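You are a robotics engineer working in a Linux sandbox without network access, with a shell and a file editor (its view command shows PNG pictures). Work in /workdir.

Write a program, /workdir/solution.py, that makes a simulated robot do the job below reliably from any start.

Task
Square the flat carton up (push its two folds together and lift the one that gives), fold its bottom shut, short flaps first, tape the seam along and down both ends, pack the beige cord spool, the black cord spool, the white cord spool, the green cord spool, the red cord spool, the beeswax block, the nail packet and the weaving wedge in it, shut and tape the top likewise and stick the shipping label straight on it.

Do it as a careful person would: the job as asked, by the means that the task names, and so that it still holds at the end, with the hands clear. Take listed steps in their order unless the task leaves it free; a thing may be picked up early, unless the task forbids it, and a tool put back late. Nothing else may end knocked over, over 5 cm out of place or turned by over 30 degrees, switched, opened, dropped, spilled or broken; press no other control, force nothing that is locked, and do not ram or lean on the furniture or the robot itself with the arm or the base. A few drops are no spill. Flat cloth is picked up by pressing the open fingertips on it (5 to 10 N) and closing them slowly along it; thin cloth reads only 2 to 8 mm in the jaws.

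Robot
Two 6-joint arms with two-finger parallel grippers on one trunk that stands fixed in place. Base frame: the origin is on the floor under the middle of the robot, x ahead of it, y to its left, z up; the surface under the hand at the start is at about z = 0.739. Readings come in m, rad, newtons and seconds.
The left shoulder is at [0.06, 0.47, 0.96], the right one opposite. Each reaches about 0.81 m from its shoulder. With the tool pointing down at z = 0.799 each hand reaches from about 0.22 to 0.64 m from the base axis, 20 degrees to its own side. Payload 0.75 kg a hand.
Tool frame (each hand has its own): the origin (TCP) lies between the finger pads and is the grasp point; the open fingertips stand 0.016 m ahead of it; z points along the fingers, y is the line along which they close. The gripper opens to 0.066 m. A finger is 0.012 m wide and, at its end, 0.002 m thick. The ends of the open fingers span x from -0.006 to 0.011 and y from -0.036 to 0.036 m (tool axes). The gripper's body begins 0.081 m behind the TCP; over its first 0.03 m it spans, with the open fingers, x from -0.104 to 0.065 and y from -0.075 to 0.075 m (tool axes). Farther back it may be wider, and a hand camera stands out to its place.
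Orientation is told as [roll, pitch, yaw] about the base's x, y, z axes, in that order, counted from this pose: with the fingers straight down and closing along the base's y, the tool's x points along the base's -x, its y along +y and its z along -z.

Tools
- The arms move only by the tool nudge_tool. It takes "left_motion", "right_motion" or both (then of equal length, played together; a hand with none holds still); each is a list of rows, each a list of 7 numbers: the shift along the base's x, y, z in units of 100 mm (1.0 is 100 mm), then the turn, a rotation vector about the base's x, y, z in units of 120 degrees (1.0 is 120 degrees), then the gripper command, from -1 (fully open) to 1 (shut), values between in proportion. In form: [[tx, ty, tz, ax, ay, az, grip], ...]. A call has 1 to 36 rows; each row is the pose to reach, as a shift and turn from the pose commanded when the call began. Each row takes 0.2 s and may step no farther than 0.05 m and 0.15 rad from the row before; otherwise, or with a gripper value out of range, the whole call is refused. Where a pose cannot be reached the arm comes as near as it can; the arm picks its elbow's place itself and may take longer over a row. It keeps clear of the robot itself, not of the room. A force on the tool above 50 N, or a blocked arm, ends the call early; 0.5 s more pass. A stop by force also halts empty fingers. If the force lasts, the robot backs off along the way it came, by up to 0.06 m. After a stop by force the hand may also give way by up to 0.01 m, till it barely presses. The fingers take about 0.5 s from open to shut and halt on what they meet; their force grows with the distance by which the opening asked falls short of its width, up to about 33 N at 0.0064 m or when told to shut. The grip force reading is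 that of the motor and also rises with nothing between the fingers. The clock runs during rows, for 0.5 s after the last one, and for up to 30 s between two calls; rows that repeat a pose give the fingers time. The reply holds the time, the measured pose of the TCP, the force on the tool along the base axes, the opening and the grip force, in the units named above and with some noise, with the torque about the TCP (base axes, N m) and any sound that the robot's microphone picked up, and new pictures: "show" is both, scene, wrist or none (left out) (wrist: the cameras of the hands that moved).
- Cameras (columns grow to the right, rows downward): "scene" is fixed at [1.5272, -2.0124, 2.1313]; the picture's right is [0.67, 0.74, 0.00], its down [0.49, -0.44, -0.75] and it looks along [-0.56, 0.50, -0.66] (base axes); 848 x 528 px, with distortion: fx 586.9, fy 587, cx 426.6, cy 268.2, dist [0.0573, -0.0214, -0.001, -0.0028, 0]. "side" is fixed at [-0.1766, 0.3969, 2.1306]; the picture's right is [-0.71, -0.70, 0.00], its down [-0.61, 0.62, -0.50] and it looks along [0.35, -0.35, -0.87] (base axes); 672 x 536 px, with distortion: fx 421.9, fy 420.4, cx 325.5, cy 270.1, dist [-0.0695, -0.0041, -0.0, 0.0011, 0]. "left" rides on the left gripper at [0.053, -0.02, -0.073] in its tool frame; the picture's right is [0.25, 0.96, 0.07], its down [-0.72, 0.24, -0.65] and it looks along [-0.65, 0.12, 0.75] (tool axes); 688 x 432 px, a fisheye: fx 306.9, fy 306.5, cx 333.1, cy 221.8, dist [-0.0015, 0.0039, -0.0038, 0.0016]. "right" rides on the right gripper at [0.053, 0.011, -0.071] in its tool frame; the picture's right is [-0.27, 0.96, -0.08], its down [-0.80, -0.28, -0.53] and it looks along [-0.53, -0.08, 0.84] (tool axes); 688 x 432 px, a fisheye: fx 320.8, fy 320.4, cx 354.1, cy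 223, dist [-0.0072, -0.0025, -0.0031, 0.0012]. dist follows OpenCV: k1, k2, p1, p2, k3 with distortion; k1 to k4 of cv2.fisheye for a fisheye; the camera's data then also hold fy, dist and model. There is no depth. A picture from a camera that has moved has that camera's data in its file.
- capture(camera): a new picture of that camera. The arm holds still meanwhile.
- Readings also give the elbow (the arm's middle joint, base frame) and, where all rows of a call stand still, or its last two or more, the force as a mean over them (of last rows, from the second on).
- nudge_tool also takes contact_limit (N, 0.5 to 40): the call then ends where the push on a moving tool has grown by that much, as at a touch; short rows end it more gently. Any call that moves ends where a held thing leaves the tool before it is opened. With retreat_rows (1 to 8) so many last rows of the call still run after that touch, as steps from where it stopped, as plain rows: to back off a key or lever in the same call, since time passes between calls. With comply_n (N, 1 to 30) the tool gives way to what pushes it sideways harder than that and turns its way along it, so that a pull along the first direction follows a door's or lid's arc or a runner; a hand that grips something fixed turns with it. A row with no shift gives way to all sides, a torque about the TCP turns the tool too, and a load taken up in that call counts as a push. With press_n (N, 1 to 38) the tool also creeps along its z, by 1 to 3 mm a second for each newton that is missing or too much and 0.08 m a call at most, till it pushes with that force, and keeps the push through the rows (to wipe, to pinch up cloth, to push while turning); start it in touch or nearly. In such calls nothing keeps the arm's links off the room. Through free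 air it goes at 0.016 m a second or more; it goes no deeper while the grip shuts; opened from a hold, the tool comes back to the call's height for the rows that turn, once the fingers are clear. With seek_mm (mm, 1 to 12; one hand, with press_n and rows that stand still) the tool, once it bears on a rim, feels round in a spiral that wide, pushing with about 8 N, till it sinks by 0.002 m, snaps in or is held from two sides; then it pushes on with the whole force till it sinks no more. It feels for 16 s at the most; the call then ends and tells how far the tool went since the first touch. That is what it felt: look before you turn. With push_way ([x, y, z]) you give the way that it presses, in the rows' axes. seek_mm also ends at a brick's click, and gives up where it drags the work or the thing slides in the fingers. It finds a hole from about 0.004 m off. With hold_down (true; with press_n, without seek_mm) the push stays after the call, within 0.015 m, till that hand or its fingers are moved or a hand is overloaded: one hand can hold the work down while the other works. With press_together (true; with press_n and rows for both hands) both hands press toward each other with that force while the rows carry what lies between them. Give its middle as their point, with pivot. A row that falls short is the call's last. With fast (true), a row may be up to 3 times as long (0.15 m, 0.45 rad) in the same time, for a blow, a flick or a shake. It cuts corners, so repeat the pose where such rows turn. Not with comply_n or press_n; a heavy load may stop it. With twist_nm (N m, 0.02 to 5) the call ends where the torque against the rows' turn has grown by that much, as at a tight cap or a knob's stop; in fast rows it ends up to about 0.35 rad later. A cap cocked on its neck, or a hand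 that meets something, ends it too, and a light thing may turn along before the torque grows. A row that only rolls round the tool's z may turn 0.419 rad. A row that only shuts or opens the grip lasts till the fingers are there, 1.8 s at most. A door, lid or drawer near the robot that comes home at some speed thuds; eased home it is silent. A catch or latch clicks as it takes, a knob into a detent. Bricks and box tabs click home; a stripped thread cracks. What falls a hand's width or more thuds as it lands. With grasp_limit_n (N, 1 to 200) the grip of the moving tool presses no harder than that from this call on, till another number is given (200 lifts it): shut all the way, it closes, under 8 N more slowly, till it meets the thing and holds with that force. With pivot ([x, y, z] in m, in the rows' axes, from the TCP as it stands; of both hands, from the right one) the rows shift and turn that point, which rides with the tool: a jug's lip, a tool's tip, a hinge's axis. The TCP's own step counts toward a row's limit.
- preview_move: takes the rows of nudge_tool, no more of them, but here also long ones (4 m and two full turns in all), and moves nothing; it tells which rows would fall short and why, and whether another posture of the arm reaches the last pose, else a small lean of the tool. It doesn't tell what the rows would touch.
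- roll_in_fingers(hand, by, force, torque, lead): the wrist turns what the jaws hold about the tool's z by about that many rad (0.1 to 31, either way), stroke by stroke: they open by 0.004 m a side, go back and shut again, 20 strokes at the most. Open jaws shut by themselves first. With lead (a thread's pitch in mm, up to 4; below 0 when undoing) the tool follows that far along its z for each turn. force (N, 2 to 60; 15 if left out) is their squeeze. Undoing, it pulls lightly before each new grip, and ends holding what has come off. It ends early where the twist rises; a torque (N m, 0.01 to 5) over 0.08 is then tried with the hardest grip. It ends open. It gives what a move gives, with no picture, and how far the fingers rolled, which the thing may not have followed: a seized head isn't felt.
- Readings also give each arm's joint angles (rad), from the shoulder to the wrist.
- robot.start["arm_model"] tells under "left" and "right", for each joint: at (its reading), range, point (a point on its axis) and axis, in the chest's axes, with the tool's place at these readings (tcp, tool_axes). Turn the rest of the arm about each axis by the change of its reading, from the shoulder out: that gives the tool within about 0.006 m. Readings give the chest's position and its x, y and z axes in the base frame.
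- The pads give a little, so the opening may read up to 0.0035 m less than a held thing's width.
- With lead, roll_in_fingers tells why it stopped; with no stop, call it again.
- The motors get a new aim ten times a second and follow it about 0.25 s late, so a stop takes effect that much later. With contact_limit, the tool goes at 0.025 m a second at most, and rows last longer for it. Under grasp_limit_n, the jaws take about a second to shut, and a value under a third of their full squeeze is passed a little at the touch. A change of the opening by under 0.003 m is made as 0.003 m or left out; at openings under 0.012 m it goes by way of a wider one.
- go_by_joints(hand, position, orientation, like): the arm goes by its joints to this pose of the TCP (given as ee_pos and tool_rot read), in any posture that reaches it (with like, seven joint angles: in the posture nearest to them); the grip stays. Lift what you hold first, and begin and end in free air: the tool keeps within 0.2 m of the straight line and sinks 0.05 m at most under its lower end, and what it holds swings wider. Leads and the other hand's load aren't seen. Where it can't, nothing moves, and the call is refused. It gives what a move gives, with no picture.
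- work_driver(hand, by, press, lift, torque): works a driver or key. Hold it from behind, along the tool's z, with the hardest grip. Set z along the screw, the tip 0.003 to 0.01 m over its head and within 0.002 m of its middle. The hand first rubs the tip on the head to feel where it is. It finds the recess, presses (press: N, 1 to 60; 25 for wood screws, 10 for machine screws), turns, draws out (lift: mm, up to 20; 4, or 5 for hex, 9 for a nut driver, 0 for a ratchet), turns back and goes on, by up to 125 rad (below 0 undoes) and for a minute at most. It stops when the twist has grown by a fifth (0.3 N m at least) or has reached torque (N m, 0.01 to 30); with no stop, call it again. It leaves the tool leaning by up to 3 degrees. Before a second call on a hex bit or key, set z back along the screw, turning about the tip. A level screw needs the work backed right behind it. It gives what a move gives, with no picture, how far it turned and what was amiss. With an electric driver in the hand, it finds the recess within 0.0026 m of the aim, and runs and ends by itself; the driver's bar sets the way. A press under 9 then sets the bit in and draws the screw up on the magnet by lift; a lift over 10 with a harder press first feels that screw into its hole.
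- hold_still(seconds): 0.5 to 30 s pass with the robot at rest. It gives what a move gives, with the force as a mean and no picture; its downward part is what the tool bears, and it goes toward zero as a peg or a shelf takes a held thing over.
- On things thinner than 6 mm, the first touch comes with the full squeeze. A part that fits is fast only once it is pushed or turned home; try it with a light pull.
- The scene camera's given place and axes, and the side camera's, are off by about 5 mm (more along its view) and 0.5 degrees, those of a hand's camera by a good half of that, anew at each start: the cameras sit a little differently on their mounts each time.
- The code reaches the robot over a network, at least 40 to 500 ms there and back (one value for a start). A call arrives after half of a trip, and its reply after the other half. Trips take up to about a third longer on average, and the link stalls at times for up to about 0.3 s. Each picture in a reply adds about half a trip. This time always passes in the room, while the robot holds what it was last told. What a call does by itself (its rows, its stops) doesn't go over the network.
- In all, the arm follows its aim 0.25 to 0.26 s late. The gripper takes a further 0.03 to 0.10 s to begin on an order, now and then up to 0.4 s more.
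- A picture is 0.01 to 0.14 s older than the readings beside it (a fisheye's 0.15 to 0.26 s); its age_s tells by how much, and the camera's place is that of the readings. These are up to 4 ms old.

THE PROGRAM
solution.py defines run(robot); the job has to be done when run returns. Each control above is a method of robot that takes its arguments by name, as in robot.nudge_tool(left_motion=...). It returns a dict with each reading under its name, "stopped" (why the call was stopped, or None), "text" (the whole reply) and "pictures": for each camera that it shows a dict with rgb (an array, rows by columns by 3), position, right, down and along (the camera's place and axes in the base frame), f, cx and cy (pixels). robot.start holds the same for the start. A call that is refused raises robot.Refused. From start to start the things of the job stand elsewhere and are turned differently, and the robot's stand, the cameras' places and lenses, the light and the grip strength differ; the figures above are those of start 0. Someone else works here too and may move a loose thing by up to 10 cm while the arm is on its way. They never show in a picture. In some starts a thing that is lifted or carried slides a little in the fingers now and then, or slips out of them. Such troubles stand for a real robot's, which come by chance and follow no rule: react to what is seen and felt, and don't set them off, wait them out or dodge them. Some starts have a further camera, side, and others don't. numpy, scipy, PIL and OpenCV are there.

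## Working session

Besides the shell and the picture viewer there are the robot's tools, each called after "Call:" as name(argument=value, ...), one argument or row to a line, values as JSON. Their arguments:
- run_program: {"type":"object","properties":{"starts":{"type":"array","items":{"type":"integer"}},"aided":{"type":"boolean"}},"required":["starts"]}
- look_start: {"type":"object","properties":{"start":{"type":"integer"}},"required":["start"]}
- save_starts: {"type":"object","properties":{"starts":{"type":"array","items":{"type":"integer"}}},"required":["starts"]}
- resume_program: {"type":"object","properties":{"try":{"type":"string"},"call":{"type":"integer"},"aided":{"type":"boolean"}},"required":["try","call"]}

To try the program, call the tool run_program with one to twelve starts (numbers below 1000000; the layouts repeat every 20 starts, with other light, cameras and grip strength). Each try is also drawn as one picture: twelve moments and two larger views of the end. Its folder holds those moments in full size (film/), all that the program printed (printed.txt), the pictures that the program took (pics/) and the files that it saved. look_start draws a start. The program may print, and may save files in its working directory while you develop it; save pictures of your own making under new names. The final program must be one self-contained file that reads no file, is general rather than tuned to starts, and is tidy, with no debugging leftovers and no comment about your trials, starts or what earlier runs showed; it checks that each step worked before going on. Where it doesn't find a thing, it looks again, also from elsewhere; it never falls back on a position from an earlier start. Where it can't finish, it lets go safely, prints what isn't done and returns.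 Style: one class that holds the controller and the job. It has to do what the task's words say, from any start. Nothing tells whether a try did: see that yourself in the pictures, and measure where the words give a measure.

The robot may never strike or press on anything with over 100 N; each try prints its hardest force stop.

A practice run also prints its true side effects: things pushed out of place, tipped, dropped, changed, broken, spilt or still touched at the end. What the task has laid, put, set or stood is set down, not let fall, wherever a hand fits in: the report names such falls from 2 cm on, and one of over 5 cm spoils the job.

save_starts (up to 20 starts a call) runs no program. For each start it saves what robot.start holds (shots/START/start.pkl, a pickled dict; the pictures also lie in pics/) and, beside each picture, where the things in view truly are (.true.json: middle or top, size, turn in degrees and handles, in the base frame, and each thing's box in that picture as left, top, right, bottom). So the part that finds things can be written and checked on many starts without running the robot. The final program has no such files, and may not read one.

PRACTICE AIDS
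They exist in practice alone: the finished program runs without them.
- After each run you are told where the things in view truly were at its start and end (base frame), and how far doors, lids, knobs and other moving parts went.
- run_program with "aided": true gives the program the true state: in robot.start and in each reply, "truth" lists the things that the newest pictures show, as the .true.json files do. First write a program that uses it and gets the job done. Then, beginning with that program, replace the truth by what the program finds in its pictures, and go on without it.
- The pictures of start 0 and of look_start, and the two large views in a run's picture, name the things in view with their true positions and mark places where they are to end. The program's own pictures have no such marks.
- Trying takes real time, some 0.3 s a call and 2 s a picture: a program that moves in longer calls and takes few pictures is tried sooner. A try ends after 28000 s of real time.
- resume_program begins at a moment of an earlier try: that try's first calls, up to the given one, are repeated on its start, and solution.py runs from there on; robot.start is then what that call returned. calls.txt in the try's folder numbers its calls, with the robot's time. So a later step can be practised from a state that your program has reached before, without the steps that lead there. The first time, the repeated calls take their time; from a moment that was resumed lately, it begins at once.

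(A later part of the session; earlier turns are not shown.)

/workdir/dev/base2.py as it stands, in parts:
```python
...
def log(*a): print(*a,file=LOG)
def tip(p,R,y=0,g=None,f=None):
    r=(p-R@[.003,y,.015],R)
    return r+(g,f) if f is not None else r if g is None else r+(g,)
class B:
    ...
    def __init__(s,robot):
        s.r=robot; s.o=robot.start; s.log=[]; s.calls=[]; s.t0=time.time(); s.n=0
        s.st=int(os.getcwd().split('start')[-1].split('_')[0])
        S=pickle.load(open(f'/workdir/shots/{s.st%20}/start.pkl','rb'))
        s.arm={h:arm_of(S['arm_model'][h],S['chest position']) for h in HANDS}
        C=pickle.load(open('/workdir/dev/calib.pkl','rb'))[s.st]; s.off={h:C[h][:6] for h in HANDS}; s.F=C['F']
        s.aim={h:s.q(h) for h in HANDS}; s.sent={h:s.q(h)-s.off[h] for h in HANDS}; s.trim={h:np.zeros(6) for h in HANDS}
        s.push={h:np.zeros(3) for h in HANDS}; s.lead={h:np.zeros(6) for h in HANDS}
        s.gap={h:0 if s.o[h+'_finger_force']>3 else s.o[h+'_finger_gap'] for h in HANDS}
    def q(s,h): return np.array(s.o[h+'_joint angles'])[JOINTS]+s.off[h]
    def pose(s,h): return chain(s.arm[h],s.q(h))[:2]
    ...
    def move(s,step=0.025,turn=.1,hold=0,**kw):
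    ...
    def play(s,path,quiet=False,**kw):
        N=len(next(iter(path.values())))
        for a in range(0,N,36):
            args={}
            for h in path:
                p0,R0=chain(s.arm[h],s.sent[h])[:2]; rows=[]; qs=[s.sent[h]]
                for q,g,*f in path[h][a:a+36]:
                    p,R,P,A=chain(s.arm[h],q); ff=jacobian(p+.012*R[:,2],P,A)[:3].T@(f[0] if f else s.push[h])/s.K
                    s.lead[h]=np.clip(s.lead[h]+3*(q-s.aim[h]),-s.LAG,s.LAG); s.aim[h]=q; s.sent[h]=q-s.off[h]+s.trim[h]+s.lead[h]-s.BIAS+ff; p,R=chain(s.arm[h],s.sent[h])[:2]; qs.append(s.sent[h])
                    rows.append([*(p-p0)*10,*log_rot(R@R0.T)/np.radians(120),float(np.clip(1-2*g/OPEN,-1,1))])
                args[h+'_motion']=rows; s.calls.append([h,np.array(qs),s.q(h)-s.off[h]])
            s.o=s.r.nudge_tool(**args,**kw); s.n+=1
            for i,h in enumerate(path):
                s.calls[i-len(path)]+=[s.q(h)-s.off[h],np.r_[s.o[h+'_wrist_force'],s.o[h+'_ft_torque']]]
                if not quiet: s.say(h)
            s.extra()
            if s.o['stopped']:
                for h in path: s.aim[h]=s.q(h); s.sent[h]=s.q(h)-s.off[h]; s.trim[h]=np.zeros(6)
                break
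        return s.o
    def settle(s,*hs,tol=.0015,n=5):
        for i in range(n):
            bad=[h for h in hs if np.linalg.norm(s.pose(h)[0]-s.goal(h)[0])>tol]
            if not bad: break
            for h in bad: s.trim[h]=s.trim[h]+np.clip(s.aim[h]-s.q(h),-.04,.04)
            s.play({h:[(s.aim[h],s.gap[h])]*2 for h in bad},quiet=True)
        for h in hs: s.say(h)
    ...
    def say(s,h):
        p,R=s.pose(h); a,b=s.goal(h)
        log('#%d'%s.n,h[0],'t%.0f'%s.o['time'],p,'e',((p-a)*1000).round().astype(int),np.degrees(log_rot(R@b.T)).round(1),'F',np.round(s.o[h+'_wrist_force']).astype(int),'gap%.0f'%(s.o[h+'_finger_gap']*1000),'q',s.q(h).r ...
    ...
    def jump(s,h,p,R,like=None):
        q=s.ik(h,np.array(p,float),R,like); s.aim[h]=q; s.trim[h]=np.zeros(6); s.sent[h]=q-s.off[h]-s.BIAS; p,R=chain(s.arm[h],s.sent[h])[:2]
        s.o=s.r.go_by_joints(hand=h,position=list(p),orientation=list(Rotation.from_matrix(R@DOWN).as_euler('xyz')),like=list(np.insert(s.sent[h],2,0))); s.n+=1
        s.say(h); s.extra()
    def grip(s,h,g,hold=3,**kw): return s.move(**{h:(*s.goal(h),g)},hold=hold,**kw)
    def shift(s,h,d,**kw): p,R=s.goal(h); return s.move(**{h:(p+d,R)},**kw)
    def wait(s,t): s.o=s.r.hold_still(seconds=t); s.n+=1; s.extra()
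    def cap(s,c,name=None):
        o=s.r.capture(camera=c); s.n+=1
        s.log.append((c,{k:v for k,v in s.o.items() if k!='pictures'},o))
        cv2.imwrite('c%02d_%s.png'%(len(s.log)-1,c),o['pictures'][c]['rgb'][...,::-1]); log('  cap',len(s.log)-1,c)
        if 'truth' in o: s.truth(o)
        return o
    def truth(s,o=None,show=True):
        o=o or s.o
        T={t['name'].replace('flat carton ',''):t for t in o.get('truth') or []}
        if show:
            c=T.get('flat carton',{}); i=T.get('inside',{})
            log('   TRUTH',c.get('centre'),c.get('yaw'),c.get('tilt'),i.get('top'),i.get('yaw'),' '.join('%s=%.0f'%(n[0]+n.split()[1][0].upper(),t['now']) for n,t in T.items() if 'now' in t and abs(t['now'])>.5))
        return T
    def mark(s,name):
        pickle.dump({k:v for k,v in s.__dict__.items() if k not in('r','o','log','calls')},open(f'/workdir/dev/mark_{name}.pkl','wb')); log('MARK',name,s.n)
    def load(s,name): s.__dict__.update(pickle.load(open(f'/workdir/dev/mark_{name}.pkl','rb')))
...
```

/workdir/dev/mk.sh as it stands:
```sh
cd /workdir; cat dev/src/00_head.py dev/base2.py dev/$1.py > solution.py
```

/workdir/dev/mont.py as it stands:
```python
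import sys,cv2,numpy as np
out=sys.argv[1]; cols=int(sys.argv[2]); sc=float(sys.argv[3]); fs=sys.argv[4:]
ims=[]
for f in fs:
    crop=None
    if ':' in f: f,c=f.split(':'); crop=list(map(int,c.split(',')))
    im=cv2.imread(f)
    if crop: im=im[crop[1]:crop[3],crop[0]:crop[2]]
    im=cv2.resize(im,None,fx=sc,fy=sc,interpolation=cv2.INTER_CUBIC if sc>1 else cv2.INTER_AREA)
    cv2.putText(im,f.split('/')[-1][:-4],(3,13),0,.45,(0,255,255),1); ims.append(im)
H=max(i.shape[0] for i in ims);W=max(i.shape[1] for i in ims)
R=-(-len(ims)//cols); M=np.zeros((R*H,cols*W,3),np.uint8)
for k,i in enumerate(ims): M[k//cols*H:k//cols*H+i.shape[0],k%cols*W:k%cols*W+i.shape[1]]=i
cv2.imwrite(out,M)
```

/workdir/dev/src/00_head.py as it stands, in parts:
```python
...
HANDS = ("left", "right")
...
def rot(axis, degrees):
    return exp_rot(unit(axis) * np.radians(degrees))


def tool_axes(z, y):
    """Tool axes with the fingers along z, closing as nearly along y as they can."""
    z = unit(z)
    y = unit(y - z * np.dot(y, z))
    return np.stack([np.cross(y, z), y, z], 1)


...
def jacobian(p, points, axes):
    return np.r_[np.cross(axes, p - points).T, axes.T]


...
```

View /tmp/m.png

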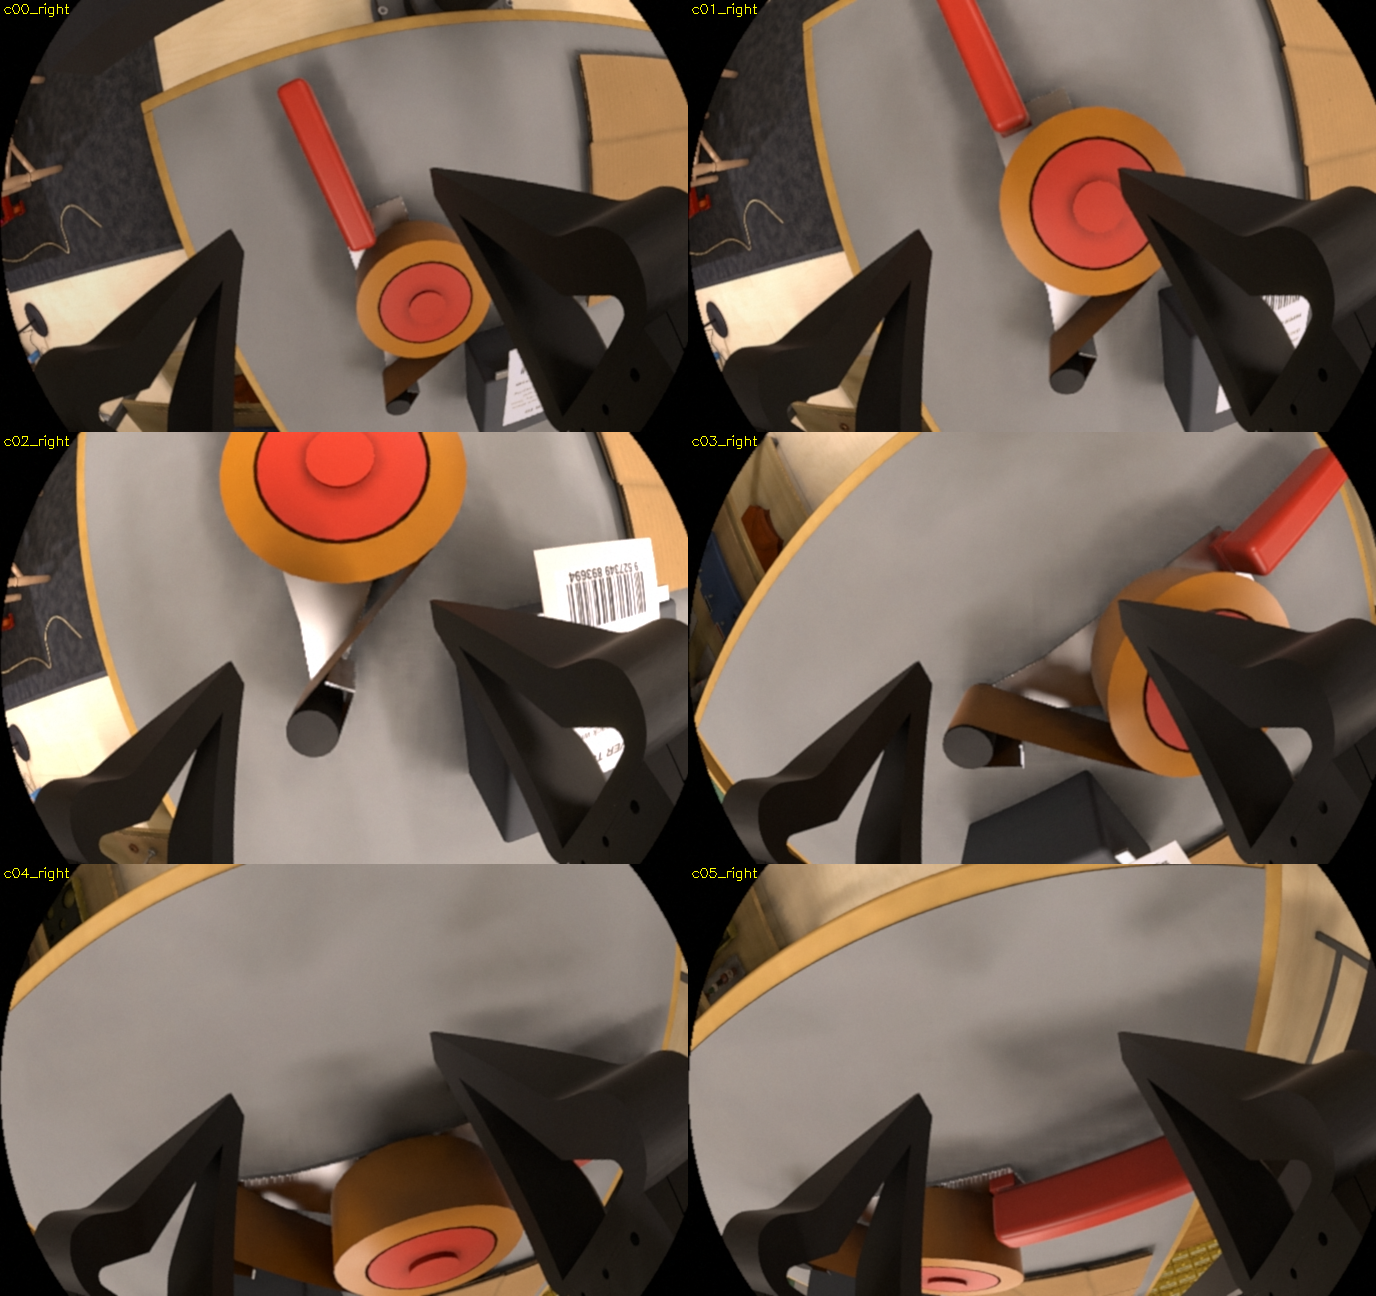

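```bash
cd /workdir
cat > dev/e7.py <<'E'
def gun(b):
    T=b.truth(show=False); g=T.get('red tape gun')
    if g:
        p,R=b.pose('right'); log('   GUN',g['centre'],g['yaw'],g['tilt'],'in tool c',R.T@(g['centre']-p),'h',[R.T@(np.array(h)-p) for h in g.get('handles',[])])
    log('   ',[ (k,t) for k,t in T.items() if 'tape' in k and 'gun' not in k])
def exp(b):
    c,u,v=b.F; zt=c[2]
    a=rot(Z,6.5)@X; bb=np.cross(Z,a); H=np.array([.322,-.429,zt])
    R=tool_axes(-Z,bb); P=H+.04*a+.018*Z
    b.jump('right',P+.1*Z,R); b.move(right=(P+.05*Z,R,.045)); b.move(right=(P,R),step=.01); b.settle('right')
    b.cap('right'); gun(b)
    b.grip('right',0,hold=4); gun(b)
    b.shift('right',.02*Z,step=.004); gun(b); b.shift('right',.15*Z,step=.015); gun(b); b.wait(3); gun(b); b.say('right')
    b.cap('right')
    R2=tool_axes(rot(Z,75)@X,rot(Z,-15)@X)
    b.move(right=([.42,-.25,1.05],rot(Z,60)@R))
    b.move(right=([.45,-.05,1.05],R2)); gun(b)
    b.jump('left',[.45,.14,.86],tool_axes(-Y-.1*Z,X)); b.cap('left'); b.cap('right'); b.cap('side')
    b.mark('gun')
E
sh dev/mk.sh e7
```

```text
(no output)
```

Call:
run_program(
  starts=[0],
  aided=true,
)

```text
start 0: the program ran to its end; ended at 36 s after 15 calls; force stops 0; side effects: mo gun is still touched; picture: runs/009_start0/film.png
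truly, at the start (base frame, m): flat carton middle [0.435, 0.1, 0.741], turned -93.0 degrees; beige cord spool middle [0.423, 0.411, 0.761], turned -72.0 degrees; flat carton inside top [0.39, 0.102, 0.828], turned -93.0 degrees; black cord spool middle [0.318, 0.325, 0.761], turned -52.0 degrees; white cord spool middle [0.34, 0.416, 0.761], turned 34.0 degrees; green cord spool middle [0.618, 0.433, 0.761], turned 58.0 degrees; red cord spool middle [0.554, 0.403, 0.761], turned 98.0 degrees; beeswax block middle [0.501, 0.32, 0.751], turned -81.0 degrees; nail packet middle [0.411, 0.338, 0.755], turned -13.0 degrees; weaving wedge middle [0.619, 0.325, 0.749], turned -83.0 degrees; shipping label middle [0.565, -0.292, 0.814], turned -93.0 degrees; flat carton back bottom flap middle [0.332, -0.065, 0.751], turned to 0.0 degrees (shut 90.0, open 0.0); flat carton front bottom flap middle [0.341, 0.105, 0.741], turned to 0.0 degrees (shut 90.0, open 0.0); flat carton left bottom flap middle [0.347, 0.14, 0.748], turned to 0.0 degrees (shut 90.0, open 0.0); flat carton back wall middle [0.426, -0.07, 0.751], turned to 178.0 degrees (shut 90.0, open 0.0); flat carton left wall middle [0.436, 0.135, 0.748], turned to 2.0 degrees (shut 90.0, open 0.0)
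truly, at the end (base frame, m): beige cord spool middle [0.423, 0.411, 0.761], turned -72.0 degrees; flat carton inside top [0.39, 0.102, 0.828], turned -93.0 degrees; black cord spool middle [0.318, 0.325, 0.761], turned -52.0 degrees; white cord spool middle [0.34, 0.416, 0.761], turned 34.0 degrees; green cord spool middle [0.618, 0.433, 0.761], turned 58.0 degrees; red cord spool middle [0.554, 0.403, 0.761], turned 98.0 degrees; beeswax block middle [0.501, 0.32, 0.751], turned -81.0 degrees; nail packet middle [0.411, 0.338, 0.755], turned -13.0 degrees; weaving wedge middle [0.619, 0.325, 0.749], turned -83.0 degrees; shipping label middle [0.565, -0.292, 0.814], turned -93.0 degrees; red tape gun middle [0.462, -0.064, 0.985], turned -180.0 degrees; flat carton left wall middle [0.436, 0.135, 0.748], turned to 2.0 degrees (shut 90.0, open 0.0); flat carton left top flap middle [0.526, 0.13, 0.748], turned to 0.0 degrees (shut 90.0, open 0.0); flat carton front top flap middle [0.528, 0.095, 0.741], turned to 0.0 degrees (shut 90.0, open 0.0); flat carton left bottom flap middle [0.347, 0.14, 0.748], turned to 0.0 degrees (shut 90.0, open 0.0); flat carton front bottom flap middle [0.341, 0.105, 0.741], turned to 0.0 degrees (shut 90.0, open 0.0)
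truly, parts that move: flat carton back bottom flap turns from 90 (shut) to 0 (open) degrees: 0 at the start, 0 to 0 on the way, 0 at the end; flat carton front bottom flap turns from 90 (shut) to 0 (open) degrees: 0 at the start, 0 to 0 on the way, 0 at the end; flat carton left bottom flap turns from 90 (shut) to 0 (open) degrees: 0 at the start, 0 to 0 on the way, 0 at the end; flat carton back wall turns from 90 (shut) to 0 (open) degrees: 178 at the start, 178 to 178 on the way, 178 at the end; flat carton left wall turns from 90 (shut) to 0 (open) degrees: 2 at the start, 2 to 2 on the way, 2 at the end; flat carton right wall turns from 90 (shut) to 0 (open) degrees: 2 at the start, 2 to 2 on the way, 2 at the end; flat carton right bottom flap turns from 90 (shut) to 0 (open) degrees: -0 at the start, -0 to -0 on the way, -0 at the end; flat carton right top flap turns from 90 (shut) to 0 (open) degrees: -0 at the start, -0 to -0 on the way, -0 at the end
```

```bash
cd /workdir && cat > dev/l.sh <<'E'
cd /workdir; d=$(ls -dt runs/*|head -1); echo $d; cut -c1-${W:-200} $d/log.txt | grep -v '^  cap' | tail -${1:-60}; python3 dev/mont.py /tmp/m.png ${2:-2} ${3:-1} $d/c[0-9]*.png
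E
sh dev/l.sh
```

```text
runs/009_start0
#1 r t3 [ 0.364 -0.423  0.856] e [ 2  2 -1] [-0.1  0.3 -0.1] F [ 5  1 -2] gap66 q [ 0.2  0.1  2.2 -0.   0.9  0. ]
#2 r t4 [ 0.363 -0.425  0.807] e [1 0 0] [-0.1 -0.2  0.1] F [0 1 2] gap45 q [ 0.1  0.2  2.3 -0.   0.7  0. ]
#3 r t7 [ 0.363 -0.425  0.756] e [ 1  0 -1] [ 0.  -0.3  0.3] F [1 0 2] gap45 q [ 0.1  0.4  2.3 -0.   0.5  0. ]
#3 r t7 [ 0.363 -0.425  0.756] e [ 1  0 -1] [ 0.  -0.3  0.3] F [1 0 2] gap45 q [ 0.1  0.4  2.3 -0.   0.5  0. ]
   TRUTH [0.435, 0.1, 0.741] -93.0 0 [0.39, 0.102, 0.828] -93.0 rW=2 bW=178
   GUN [0.413, -0.401, 0.768] 7.0 0 in tool c [-0.053  0.017 -0.011] h [array([ 0.041,  0.   , -0.012])]
    []
#5 r t10 [ 0.363 -0.424  0.756] e [ 1  0 -1] [ 0.1 -0.3  0.2] F [-1  0  2] gap20 q [0.1 0.4 2.3 0.  0.5 0. ]
   GUN [0.413, -0.4, 0.768] 7.0 0 in tool c [-0.053  0.018 -0.011] h [array([ 0.041,  0.002, -0.012])]
    []
#6 r t12 [ 0.357 -0.425  0.773] e [-5 -1 -4] [-0.1  0.9  0. ] F [  2   0 -10] gap20 q [0.1 0.3 2.3 0.  0.6 0. ]
   GUN [0.408, -0.4, 0.783] 7.0 2 in tool c [-0.053  0.019 -0.01 ] h [array([ 0.04 ,  0.002, -0.012])]
    []
#7 r t15 [ 0.36  -0.424  0.926] e [-2  0 -1] [-0.   0.5  0.4] F [ 1  1 -8] gap20 q [ 0.2 -0.1  2.1  0.   1.1  0. ]
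   GUN [0.411, -0.4, 0.932] 7.0 2 in tool c [-0.054  0.018 -0.007] h [array([ 0.04,  0.  , -0.01])]
    []
   GUN [0.411, -0.4, 0.932] 7.0 2 in tool c [-0.054  0.018 -0.007] h [array([ 0.04,  0.  , -0.01])]
    []
#8 r t19 [ 0.36  -0.424  0.926] e [-2  0 -1] [-0.   0.6  0.4] F [ 1  1 -8] gap20 q [ 0.2 -0.1  2.1  0.   1.1  0. ]
   TRUTH [0.435, 0.1, 0.741] -93.0 0 [0.39, 0.102, 0.828] -93.0 rW=2
#10 r t22 [ 0.417 -0.251  1.046] e [-3 -1 -4] [-0.4  0.4  0.2] F [-6 -4 -6] gap20 q [ 0.6  0.2  1.3 -0.   1.6 -0.6]
#11 r t30 [ 0.45  -0.049  1.035] e [  0   1 -15] [-1.6  1.2  0.2] F [ 7  4 -8] gap20 q [0.6 0.4 1.8 2.1 0.9 0.8]
   GUN [0.462, -0.064, 0.985] -178.0 89 in tool c [-0.05   0.016 -0.01 ] h [array([ 0.044,  0.002, -0.012])]
    []
#12 l t34 [0.452 0.138 0.864] e [ 2 -2  4] [ 0.4 -1.1  0.2] F [-1  0  4] gap66 q [ 0.3  0.8  1.8 -1.3 -1.3  0.5]
   TRUTH None None None [0.39, 0.102, 0.828] -93.0 lW=2
   TRUTH None None None [0.39, 0.102, 0.828] -93.0 lW=2
   TRUTH None None None [0.39, 0.102, 0.828] -93.0 lW=2
MARK gun 15
```

View /tmp/m.png

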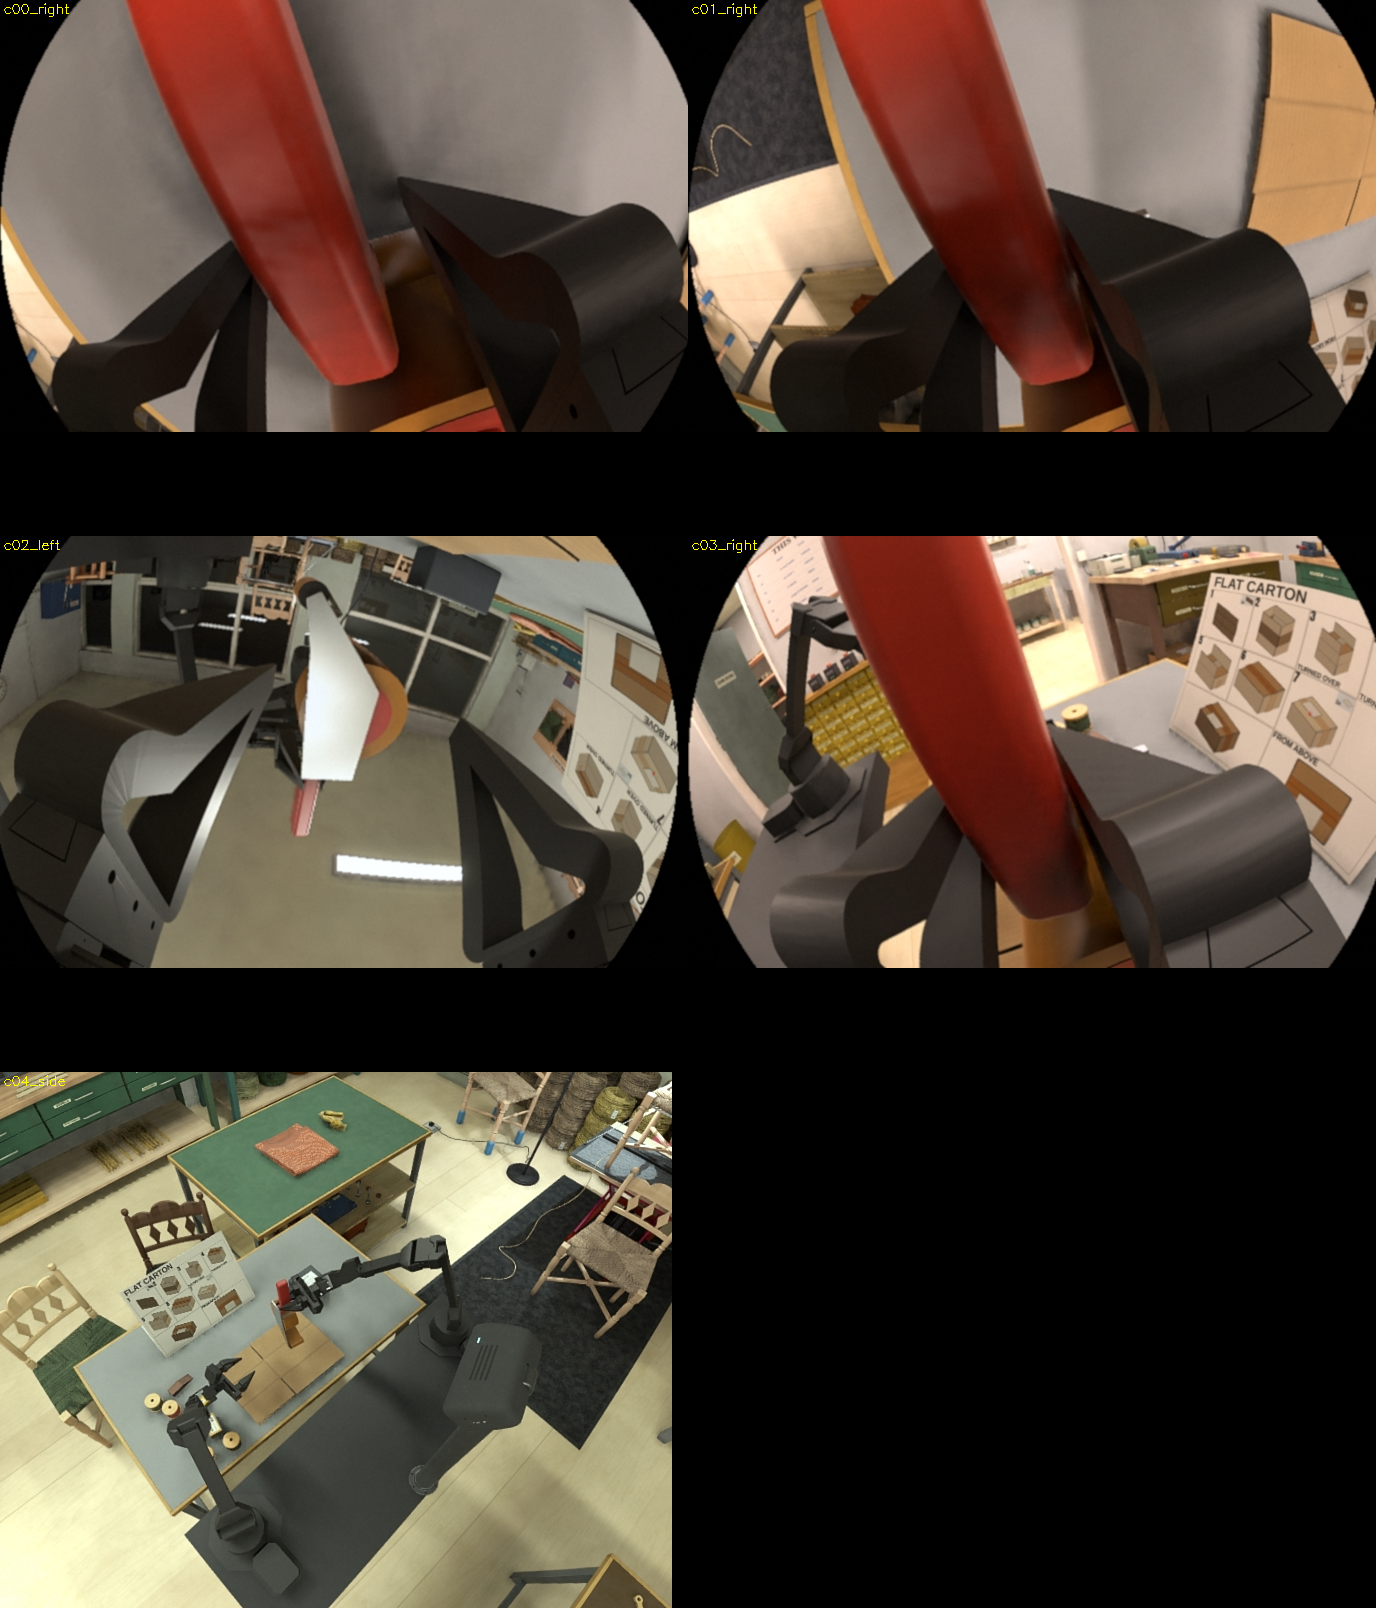

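```bash
cd /workdir && python3 - <<'E'
s=open('dev/base2.py').read()
s=s.replace("ff=jacobian(p+.012*R[:,2],P,A)[:3].T@(f[0] if f else s.push[h])/s.K","ff=(jacobian(p+R@s.at[h],P,A)[:3].T@(f[0] if f else s.push[h])+jacobian(p+R@s.com,P,A)[2]*s.w[h])/s.K")
s=s.replace("        s.gap={h:0 if","        s.at={h:np.array([0,0,.012]) for h in HANDS}; s.w={h:0 for h in HANDS}; s.com=np.array([-.06,.01,-.008])\n        s.gap={h:0 if")
open('dev/base2.py','w').write(s)
E
cat >> dev/base2.py <<'E'
def gun(b):
    T=b.truth(show=False); g=T.get('red tape gun')
    if g:
        p,R=b.pose('right'); log('   GUN',g['centre'],g['yaw'],g['tilt'],'in tool c',R.T@(g['centre']-p),'h',[R.T@(np.array(h)-p) for h in g.get('handles',[])])
    for k,t in T.items():
        if 'tape' in k and 'gun' not in k: log('   ',t)
ROL=np.array([-.191,-.0375,-.011])
def gpose(P,lead,lean,f=(0,0,0)):
    R=rot(np.cross(Z,lead),lean)@tool_axes(np.cross(lead,Z),-lead)
    return (np.array(P)-R@ROL,R,0,f)
E
cat > dev/e8.py <<'E'
def exp(b):
    b.load('gun'); c,u,v=b.F; zt=c[2]; b.w['right']=4.; b.at['right']=ROL
    RL=tool_axes(-Y-.8*Z,X)
    b.move(left=tip(np.array([.46,.09,zt+.03]),RL)); b.move(left=tip(np.array([.46,.09,zt+.01]),RL,f=-8*Z),step=.005)
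    b.move(right=gpose([.53,-.04,zt+.06],-X,10)); b.cap('left'); gun(b)
    b.move(right=gpose([.53,-.04,zt+.024],-X,10),step=.005)
    b.move(right=gpose([.53,-.04,zt+.024],-X,10,-5*Z),hold=2); b.cap('left'); gun(b)
    for x in(.50,.47,.44):
        b.move(right=gpose([x,-.04,zt+.024],-X,10,-5*Z),step=.005); gun(b)
    b.cap('left'); gun(b)
    b.move(right=gpose([.42,-.04,zt+.05],-X,10),step=.005); b.cap('left'); gun(b)
    b.move(right=gpose([.38,-.04,zt+.05],-X,10),step=.005); b.cap('left'); gun(b)
    b.mark('tape1')
    b.move(right=gpose([.38,-.04,zt+.05],-X,-30),step=.005); b.cap('left'); gun(b)
E
sh dev/mk.sh e8
```

```text
(no output)
```

Call:
resume_program(
  try="009_start0",
  call=15,
  aided=true,
)

```text
start 0: the program ran to its end; ended at 68 s after 17 calls; force stops 0; side effects: mo carton left is still touched; mo carton left top is still touched; mo gun is still touched; picture: runs/010_start0/film.png
truly, at the start (base frame, m): flat carton middle [0.435, 0.1, 0.741], turned -93.0 degrees; beige cord spool middle [0.423, 0.411, 0.761], turned -72.0 degrees; flat carton inside top [0.39, 0.102, 0.828], turned -93.0 degrees; black cord spool middle [0.318, 0.325, 0.761], turned -52.0 degrees; white cord spool middle [0.34, 0.416, 0.761], turned 34.0 degrees; green cord spool middle [0.618, 0.433, 0.761], turned 58.0 degrees; red cord spool middle [0.554, 0.403, 0.761], turned 98.0 degrees; beeswax block middle [0.501, 0.32, 0.751], turned -81.0 degrees; nail packet middle [0.411, 0.338, 0.755], turned -13.0 degrees; weaving wedge middle [0.619, 0.325, 0.749], turned -83.0 degrees; shipping label middle [0.565, -0.292, 0.814], turned -93.0 degrees; flat carton back bottom flap middle [0.332, -0.065, 0.751], turned to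 0.0 degrees (shut 90.0, open 0.0); flat carton front bottom flap middle [0.341, 0.105, 0.741], turned to 0.0 degrees (shut 90.0, open 0.0); flat carton left bottom flap middle [0.347, 0.14, 0.748], turned to 0.0 degrees (shut 90.0, open 0.0); flat carton back wall middle [0.426, -0.07, 0.751], turned to 178.0 degrees (shut 90.0, open 0.0); flat carton left wall middle [0.436, 0.135, 0.748], turned to 2.0 degrees (shut 90.0, open 0.0)
truly, at the end (base frame, m): beige cord spool middle [0.423, 0.411, 0.761], turned -72.0 degrees; flat carton inside top [0.39, 0.102, 0.828], turned -93.0 degrees; black cord spool middle [0.318, 0.325, 0.761], turned -52.0 degrees; white cord spool middle [0.34, 0.416, 0.761], turned 34.0 degrees; green cord spool middle [0.618, 0.433, 0.761], turned 58.0 degrees; red cord spool middle [0.554, 0.403, 0.761], turned 98.0 degrees; beeswax block middle [0.501, 0.32, 0.751], turned -81.0 degrees; nail packet middle [0.411, 0.338, 0.755], turned -13.0 degrees; weaving wedge middle [0.619, 0.325, 0.749], turned -83.0 degrees; shipping label middle [0.565, -0.292, 0.814], turned -93.0 degrees; flat carton left wall middle [0.436, 0.135, 0.748], turned to 2.0 degrees (shut 90.0, open 0.0); flat carton front top flap middle [0.528, 0.095, 0.741], turned to -0.0 degrees (shut 90.0, open 0.0); flat carton left top flap middle [0.526, 0.13, 0.747], turned to 0.3 degrees (shut 90.0, open 0.0); red tape gun middle [0.498, -0.037, 0.885], turned 178.0 degrees; flat carton front bottom flap middle [0.341, 0.105, 0.741], turned to 0.0 degrees (shut 90.0, open 0.0); flat carton left bottom flap middle [0.347, 0.139, 0.748], turned to 0.0 degrees (shut 90.0, open 0.0)
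truly, parts that move: flat carton back bottom flap turns from 90 (shut) to 0 (open) degrees: 0 at the start, 0 to 0 on the way, 0 at the end; flat carton front bottom flap turns from 90 (shut) to 0 (open) degrees: 0 at the start, 0 to 0 on the way, 0 at the end; flat carton left bottom flap turns from 90 (shut) to 0 (open) degrees: 0 at the start, 0 to 0 on the way, 0 at the end; flat carton back wall turns from 90 (shut) to 0 (open) degrees: 178 at the start, 178 to 178 on the way, 178 at the end; flat carton left wall turns from 90 (shut) to 0 (open) degrees: 2 at the start, 2 to 2 on the way, 2 at the end; flat carton back top flap turns from 90 (shut) to 0 (open) degrees: 0 at the start, 0 to 0 on the way, 0 at the end; flat carton front top flap turns from 90 (shut) to 0 (open) degrees: 0 at the start, 0 to 0 on the way, -0 at the end; flat carton left top flap turns from 90 (shut) to 0 (open) degrees: 0 at the start, 0 to 0.3 on the way, 0.3 at the end
```

```bash
cd /workdir && sh dev/l.sh | grep -v TRUTH
```

```text
runs/010_start0
#16 l t38 [0.46  0.099 0.781] e [ 0 -1  1] [-0. -0. -0.] F [-5  2  2] gap66 q [ 0.5  0.8  1.6 -1.8 -0.8  1. ]
#17 l t40 [0.464 0.096 0.768] e [ 4 -4  7] [-0.8 -0.1  1. ] F [-4  3 20] gap66 q [ 0.5  0.8  1.6 -1.7 -0.8  0.9]
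#18 r t42 [ 0.534 -0.03   0.993] e [ 0 -1  0] [-0.1  0.7 -0.1] F [-8 -4 -3] gap20 q [0.5 0.8 1.2 1.8 1.1 0.9]
   GUN [0.559, -0.036, 0.947] 10.0 91 in tool c [-0.05   0.018 -0.006] h [array([ 0.044,  0.002, -0.01 ])]
#20 r t45 [ 0.533 -0.03   0.957] e [-1 -1 -1] [0.  0.6 0.1] F [ 0  0 -2] gap20 q [0.5 0.9 1.2 1.8 1.2 0.8]
#21 r t46 [ 0.534 -0.031  0.957] e [ 0 -2 -1] [ 0.1  0.6 -0.1] F [-5 -2  5] gap20 q [0.5 0.9 1.2 1.8 1.2 0.8]
   GUN [0.559, -0.036, 0.912] 12.0 91 in tool c [-0.048  0.017 -0.005] h [array([ 0.046,  0.001, -0.009])]
#23 r t49 [ 0.506 -0.031  0.957] e [ 3 -2  0] [ 0.2 -0.3  0. ] F [7 5 0] gap20 q [0.5 0.8 1.4 1.9 1.2 0.7]
   GUN [0.532, -0.038, 0.912] 11.0 91 in tool c [-0.049  0.017 -0.007] h [array([ 0.045,  0.002, -0.01 ])]
#24 r t52 [ 0.475 -0.03   0.957] e [ 2 -1 -1] [ 0.3  0.  -0. ] F [ 7  2 -1] gap20 q [0.5 0.7 1.5 1.9 1.2 0.6]
   GUN [0.5, -0.038, 0.912] 11.0 91 in tool c [-0.049  0.017 -0.008] h [array([ 0.045,  0.002, -0.012])]
#25 r t54 [ 0.446 -0.03   0.957] e [ 2 -1  0] [ 0.3 -0.1 -0.1] F [6 4 0] gap20 q [0.6 0.7 1.6 2.  1.2 0.6]
   GUN [0.47, -0.038, 0.912] 11.0 91 in tool c [-0.049  0.016 -0.008] h [array([ 0.045,  0.001, -0.012])]
   GUN [0.47, -0.038, 0.912] 11.0 91 in tool c [-0.049  0.016 -0.008] h [array([ 0.045,  0.001, -0.012])]
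#27 r t57 [ 0.425 -0.028  0.977] e [ 1  1 -7] [-0.8  1.  -0.1] F [ 7  5 -9] gap20 q [0.6 0.6 1.7 2.  1.1 0.6]
   GUN [0.449, -0.038, 0.931] 5.0 90 in tool c [-0.049  0.017 -0.01 ] h [array([ 0.045,  0.001, -0.013])]
#29 r t60 [ 0.385 -0.028  0.98 ] e [ 1  1 -4] [-0.6  1.1 -0.2] F [ 6  4 -9] gap20 q [0.6 0.5 1.9 2.1 1.1 0.5]
   GUN [0.408, -0.039, 0.934] 7.0 91 in tool c [-0.049  0.016 -0.01 ] h [array([ 0.044,  0.001, -0.013])]
MARK tape1 30
#31 r t67 [ 0.507 -0.029  0.937] e [-1  0  1] [-0.1 -0.9  0.1] F [-7 -4 -1] gap20 q [0.5 0.9 1.3 1.9 1.2 1.4]
   GUN [0.498, -0.037, 0.886] 178.0 92 in tool c [-0.048  0.017 -0.008] h [array([ 0.046,  0.001, -0.009])]
```

View /tmp/m.png

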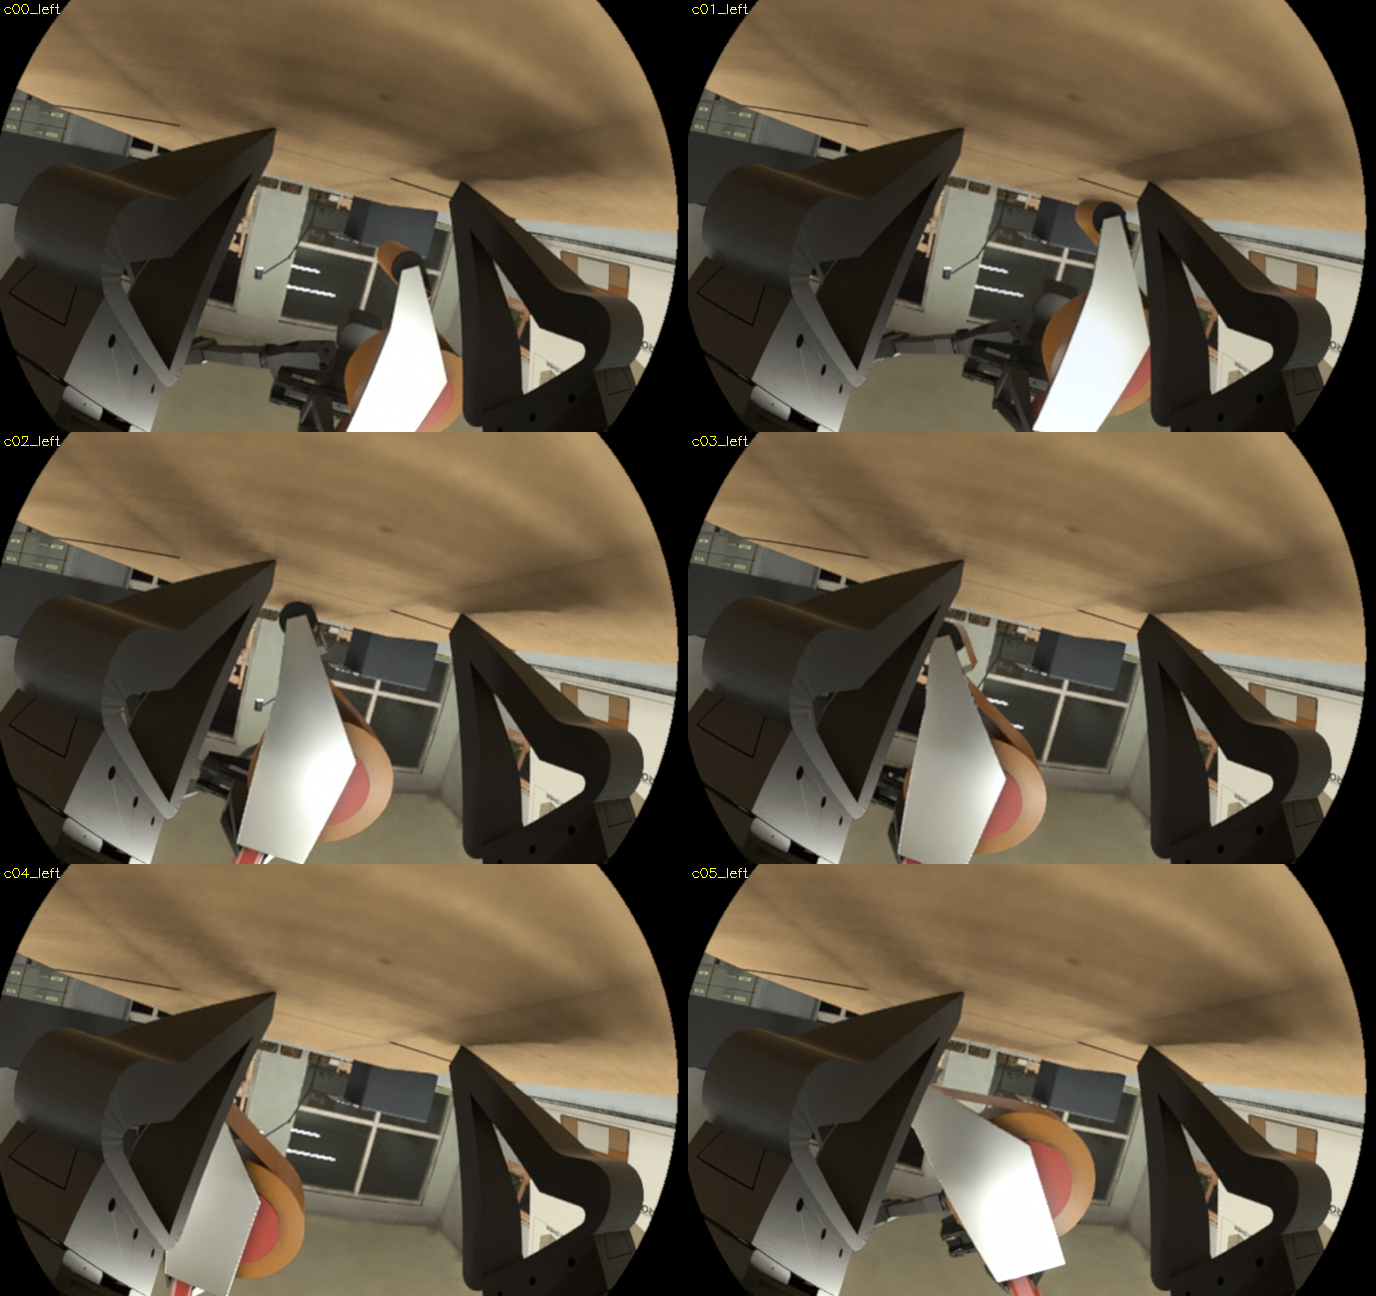

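```bash
cd /workdir && d=runs/010_start0; python3 dev/mont.py /tmp/m.png 2 3 $d/c01_left.png:280,140,500,280 $d/c02_left.png:250,130,470,270 $d/c03_left.png:220,130,440,270 $d/c05_left.png:200,130,420,270; cat $d/printed.txt; tail -5 $d/calls.txt
```

```text
28 57.0 s capture
29 59.7 s nudge_tool
30 60.3 s capture
31 66.9 s nudge_tool
32 67.3 s capture
```

View /tmp/m.png

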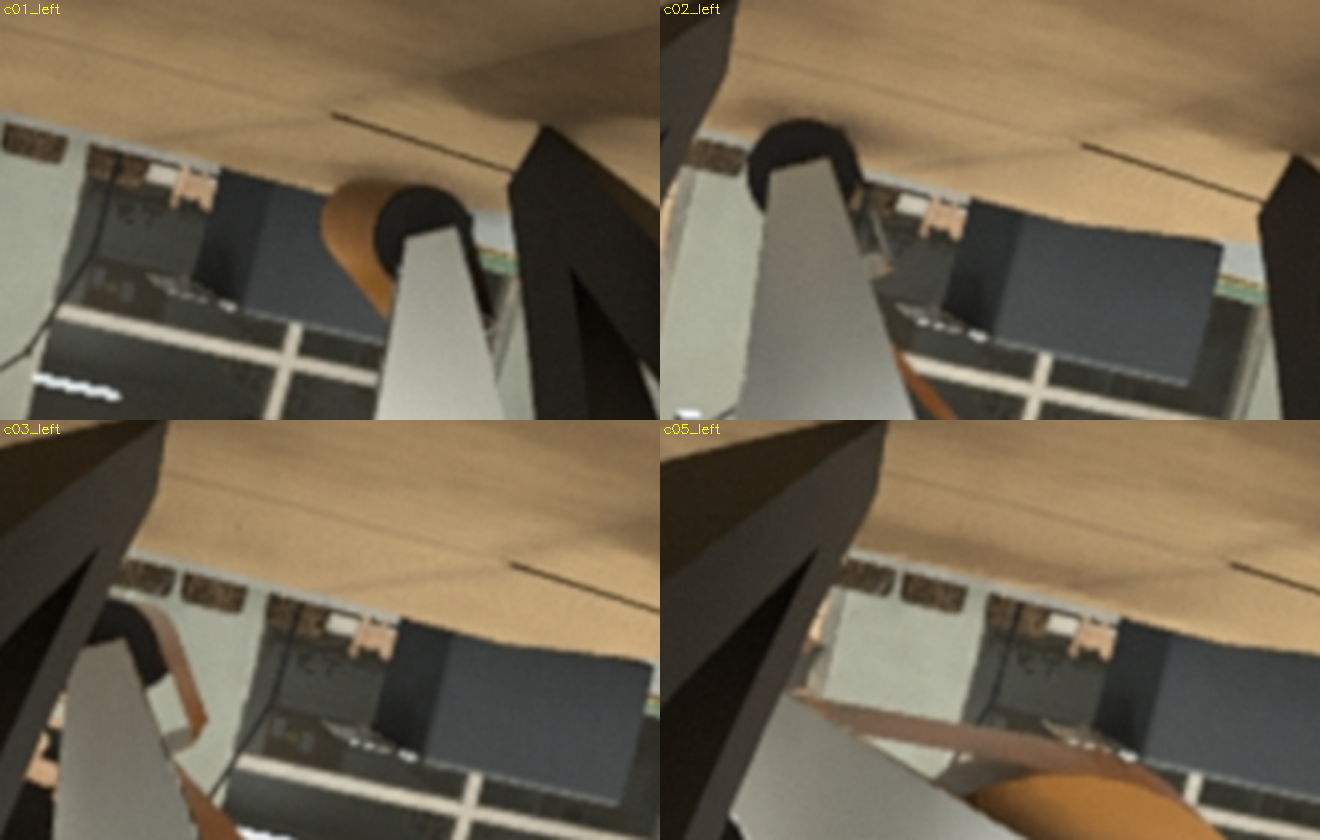

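```bash
cd /workdir && cat > dev/e8.py <<'E'
def exp(b):
    b.load('gun'); c,u,v=b.F; zt=c[2]; b.w['right']=4.; b.at['right']=ROL
    RL=tool_axes(-.35*Y-Z,X)
    b.move(left=tip(np.array([.47,.07,zt+.03]),RL)); b.move(left=tip(np.array([.47,.07,zt+.011]),RL,f=-8*Z),step=.005)
    for y,lean,F in((-.04,-20,12),(-.09,20,15)):
        b.move(right=gpose([.51,y,zt+.05],-X,lean))
        b.move(right=gpose([.51,y,zt+.024],-X,lean),step=.005)
        b.move(right=gpose([.51,y,zt+.024],-X,lean,-F*Z),hold=6); gun(b)
        b.move(right=gpose([.46,y,zt+.024],-X,lean,-F*Z),step=.003);b.cap('left');  gun(b)
        b.move(right=gpose([.44,y,zt+.04],-X,lean),step=.003); b.cap('left'); gun(b)
    b.cap('side')
E
sh dev/mk.sh e8
```

```text
(no output)
```

Call:
resume_program(
  try="009_start0",
  call=15,
  aided=true,
)

```text
start 0: the program ran to its end; ended at 41 s after 2 calls; force stops 0; side effects: mo carton left is still touched; mo carton left top is still touched; mo gun is still touched; picture: runs/011_start0/film.png
truly, at the start (base frame, m): flat carton middle [0.435, 0.1, 0.741], turned -93.0 degrees; beige cord spool middle [0.423, 0.411, 0.761], turned -72.0 degrees; flat carton inside top [0.39, 0.102, 0.828], turned -93.0 degrees; black cord spool middle [0.318, 0.325, 0.761], turned -52.0 degrees; white cord spool middle [0.34, 0.416, 0.761], turned 34.0 degrees; green cord spool middle [0.618, 0.433, 0.761], turned 58.0 degrees; red cord spool middle [0.554, 0.403, 0.761], turned 98.0 degrees; beeswax block middle [0.501, 0.32, 0.751], turned -81.0 degrees; nail packet middle [0.411, 0.338, 0.755], turned -13.0 degrees; weaving wedge middle [0.619, 0.325, 0.749], turned -83.0 degrees; shipping label middle [0.565, -0.292, 0.814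], turned -93.0 degrees; flat carton back bottom flap middle [0.332, -0.065, 0.751], turned to 0.0 degrees (shut 90.0, open 0.0); flat carton front bottom flap middle [0.341, 0.105, 0.741], turned to 0.0 degrees (shut 90.0, open 0.0); flat carton left bottom flap middle [0.347, 0.14, 0.748], turned to 0.0 degrees (shut 90.0, open 0.0); flat carton back wall middle [0.426, -0.07, 0.751], turned to 178.0 degrees (shut 90.0, open 0.0); flat carton left wall middle [0.436, 0.135, 0.748], turned to 2.0 degrees (shut 90.0, open 0.0)
truly, at the end (base frame, m): beige cord spool middle [0.423, 0.411, 0.761], turned -72.0 degrees; flat carton inside top [0.392, 0.099, 0.828], turned -93.0 degrees; black cord spool middle [0.318, 0.325, 0.761], turned -52.0 degrees; white cord spool middle [0.34, 0.416, 0.761], turned 34.0 degrees; green cord spool middle [0.618, 0.433, 0.761], turned 58.0 degrees; red cord spool middle [0.554, 0.403, 0.761], turned 98.0 degrees; beeswax block middle [0.501, 0.32, 0.751], turned -81.0 degrees; nail packet middle [0.411, 0.338, 0.755], turned -13.0 degrees; weaving wedge middle [0.619, 0.325, 0.749], turned -83.0 degrees; shipping label middle [0.565, -0.292, 0.814], turned -93.0 degrees; flat carton front top flap middle [0.53, 0.092, 0.741], turned to 0.0 degrees (shut 90.0, open 0.0); flat carton left wall middle [0.438, 0.132, 0.748], turned to 2.0 degrees (shut 90.0, open 0.0); red tape gun middle [0.462, -0.064, 0.985], turned 180.0 degrees; flat carton left top flap middle [0.528, 0.128, 0.747], turned to 0.3 degrees (shut 90.0, open 0.0); flat carton front bottom flap middle [0.343, 0.102, 0.741], turned to 0.0 degrees (shut 90.0, open 0.0); flat carton left bottom flap middle [0.348, 0.137, 0.748], turned to 0.0 degrees (shut 90.0,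 open 0.0)
truly, parts that move: flat carton back bottom flap turns from 90 (shut) to 0 (open) degrees: 0 at the start, 0 to 0 on the way, 0 at the end; flat carton front bottom flap turns from 90 (shut) to 0 (open) degrees: 0 at the start, 0 to 0 on the way, 0 at the end; flat carton left bottom flap turns from 90 (shut) to 0 (open) degrees: 0 at the start, 0 to 0 on the way, 0 at the end; flat carton back wall turns from 90 (shut) to 0 (open) degrees: 178 at the start, 178 to 178 on the way, 178 at the end; flat carton left wall turns from 90 (shut) to 0 (open) degrees: 2 at the start, 2 to 2 on the way, 2 at the end; flat carton left top flap turns from 90 (shut) to 0 (open) degrees: 0 at the start, 0 to 0.3 on the way, 0.3 at the end; flat carton front top flap turns from 90 (shut) to 0 (open) degrees: 0 at the start, 0 to 0 on the way, 0 at the end
```

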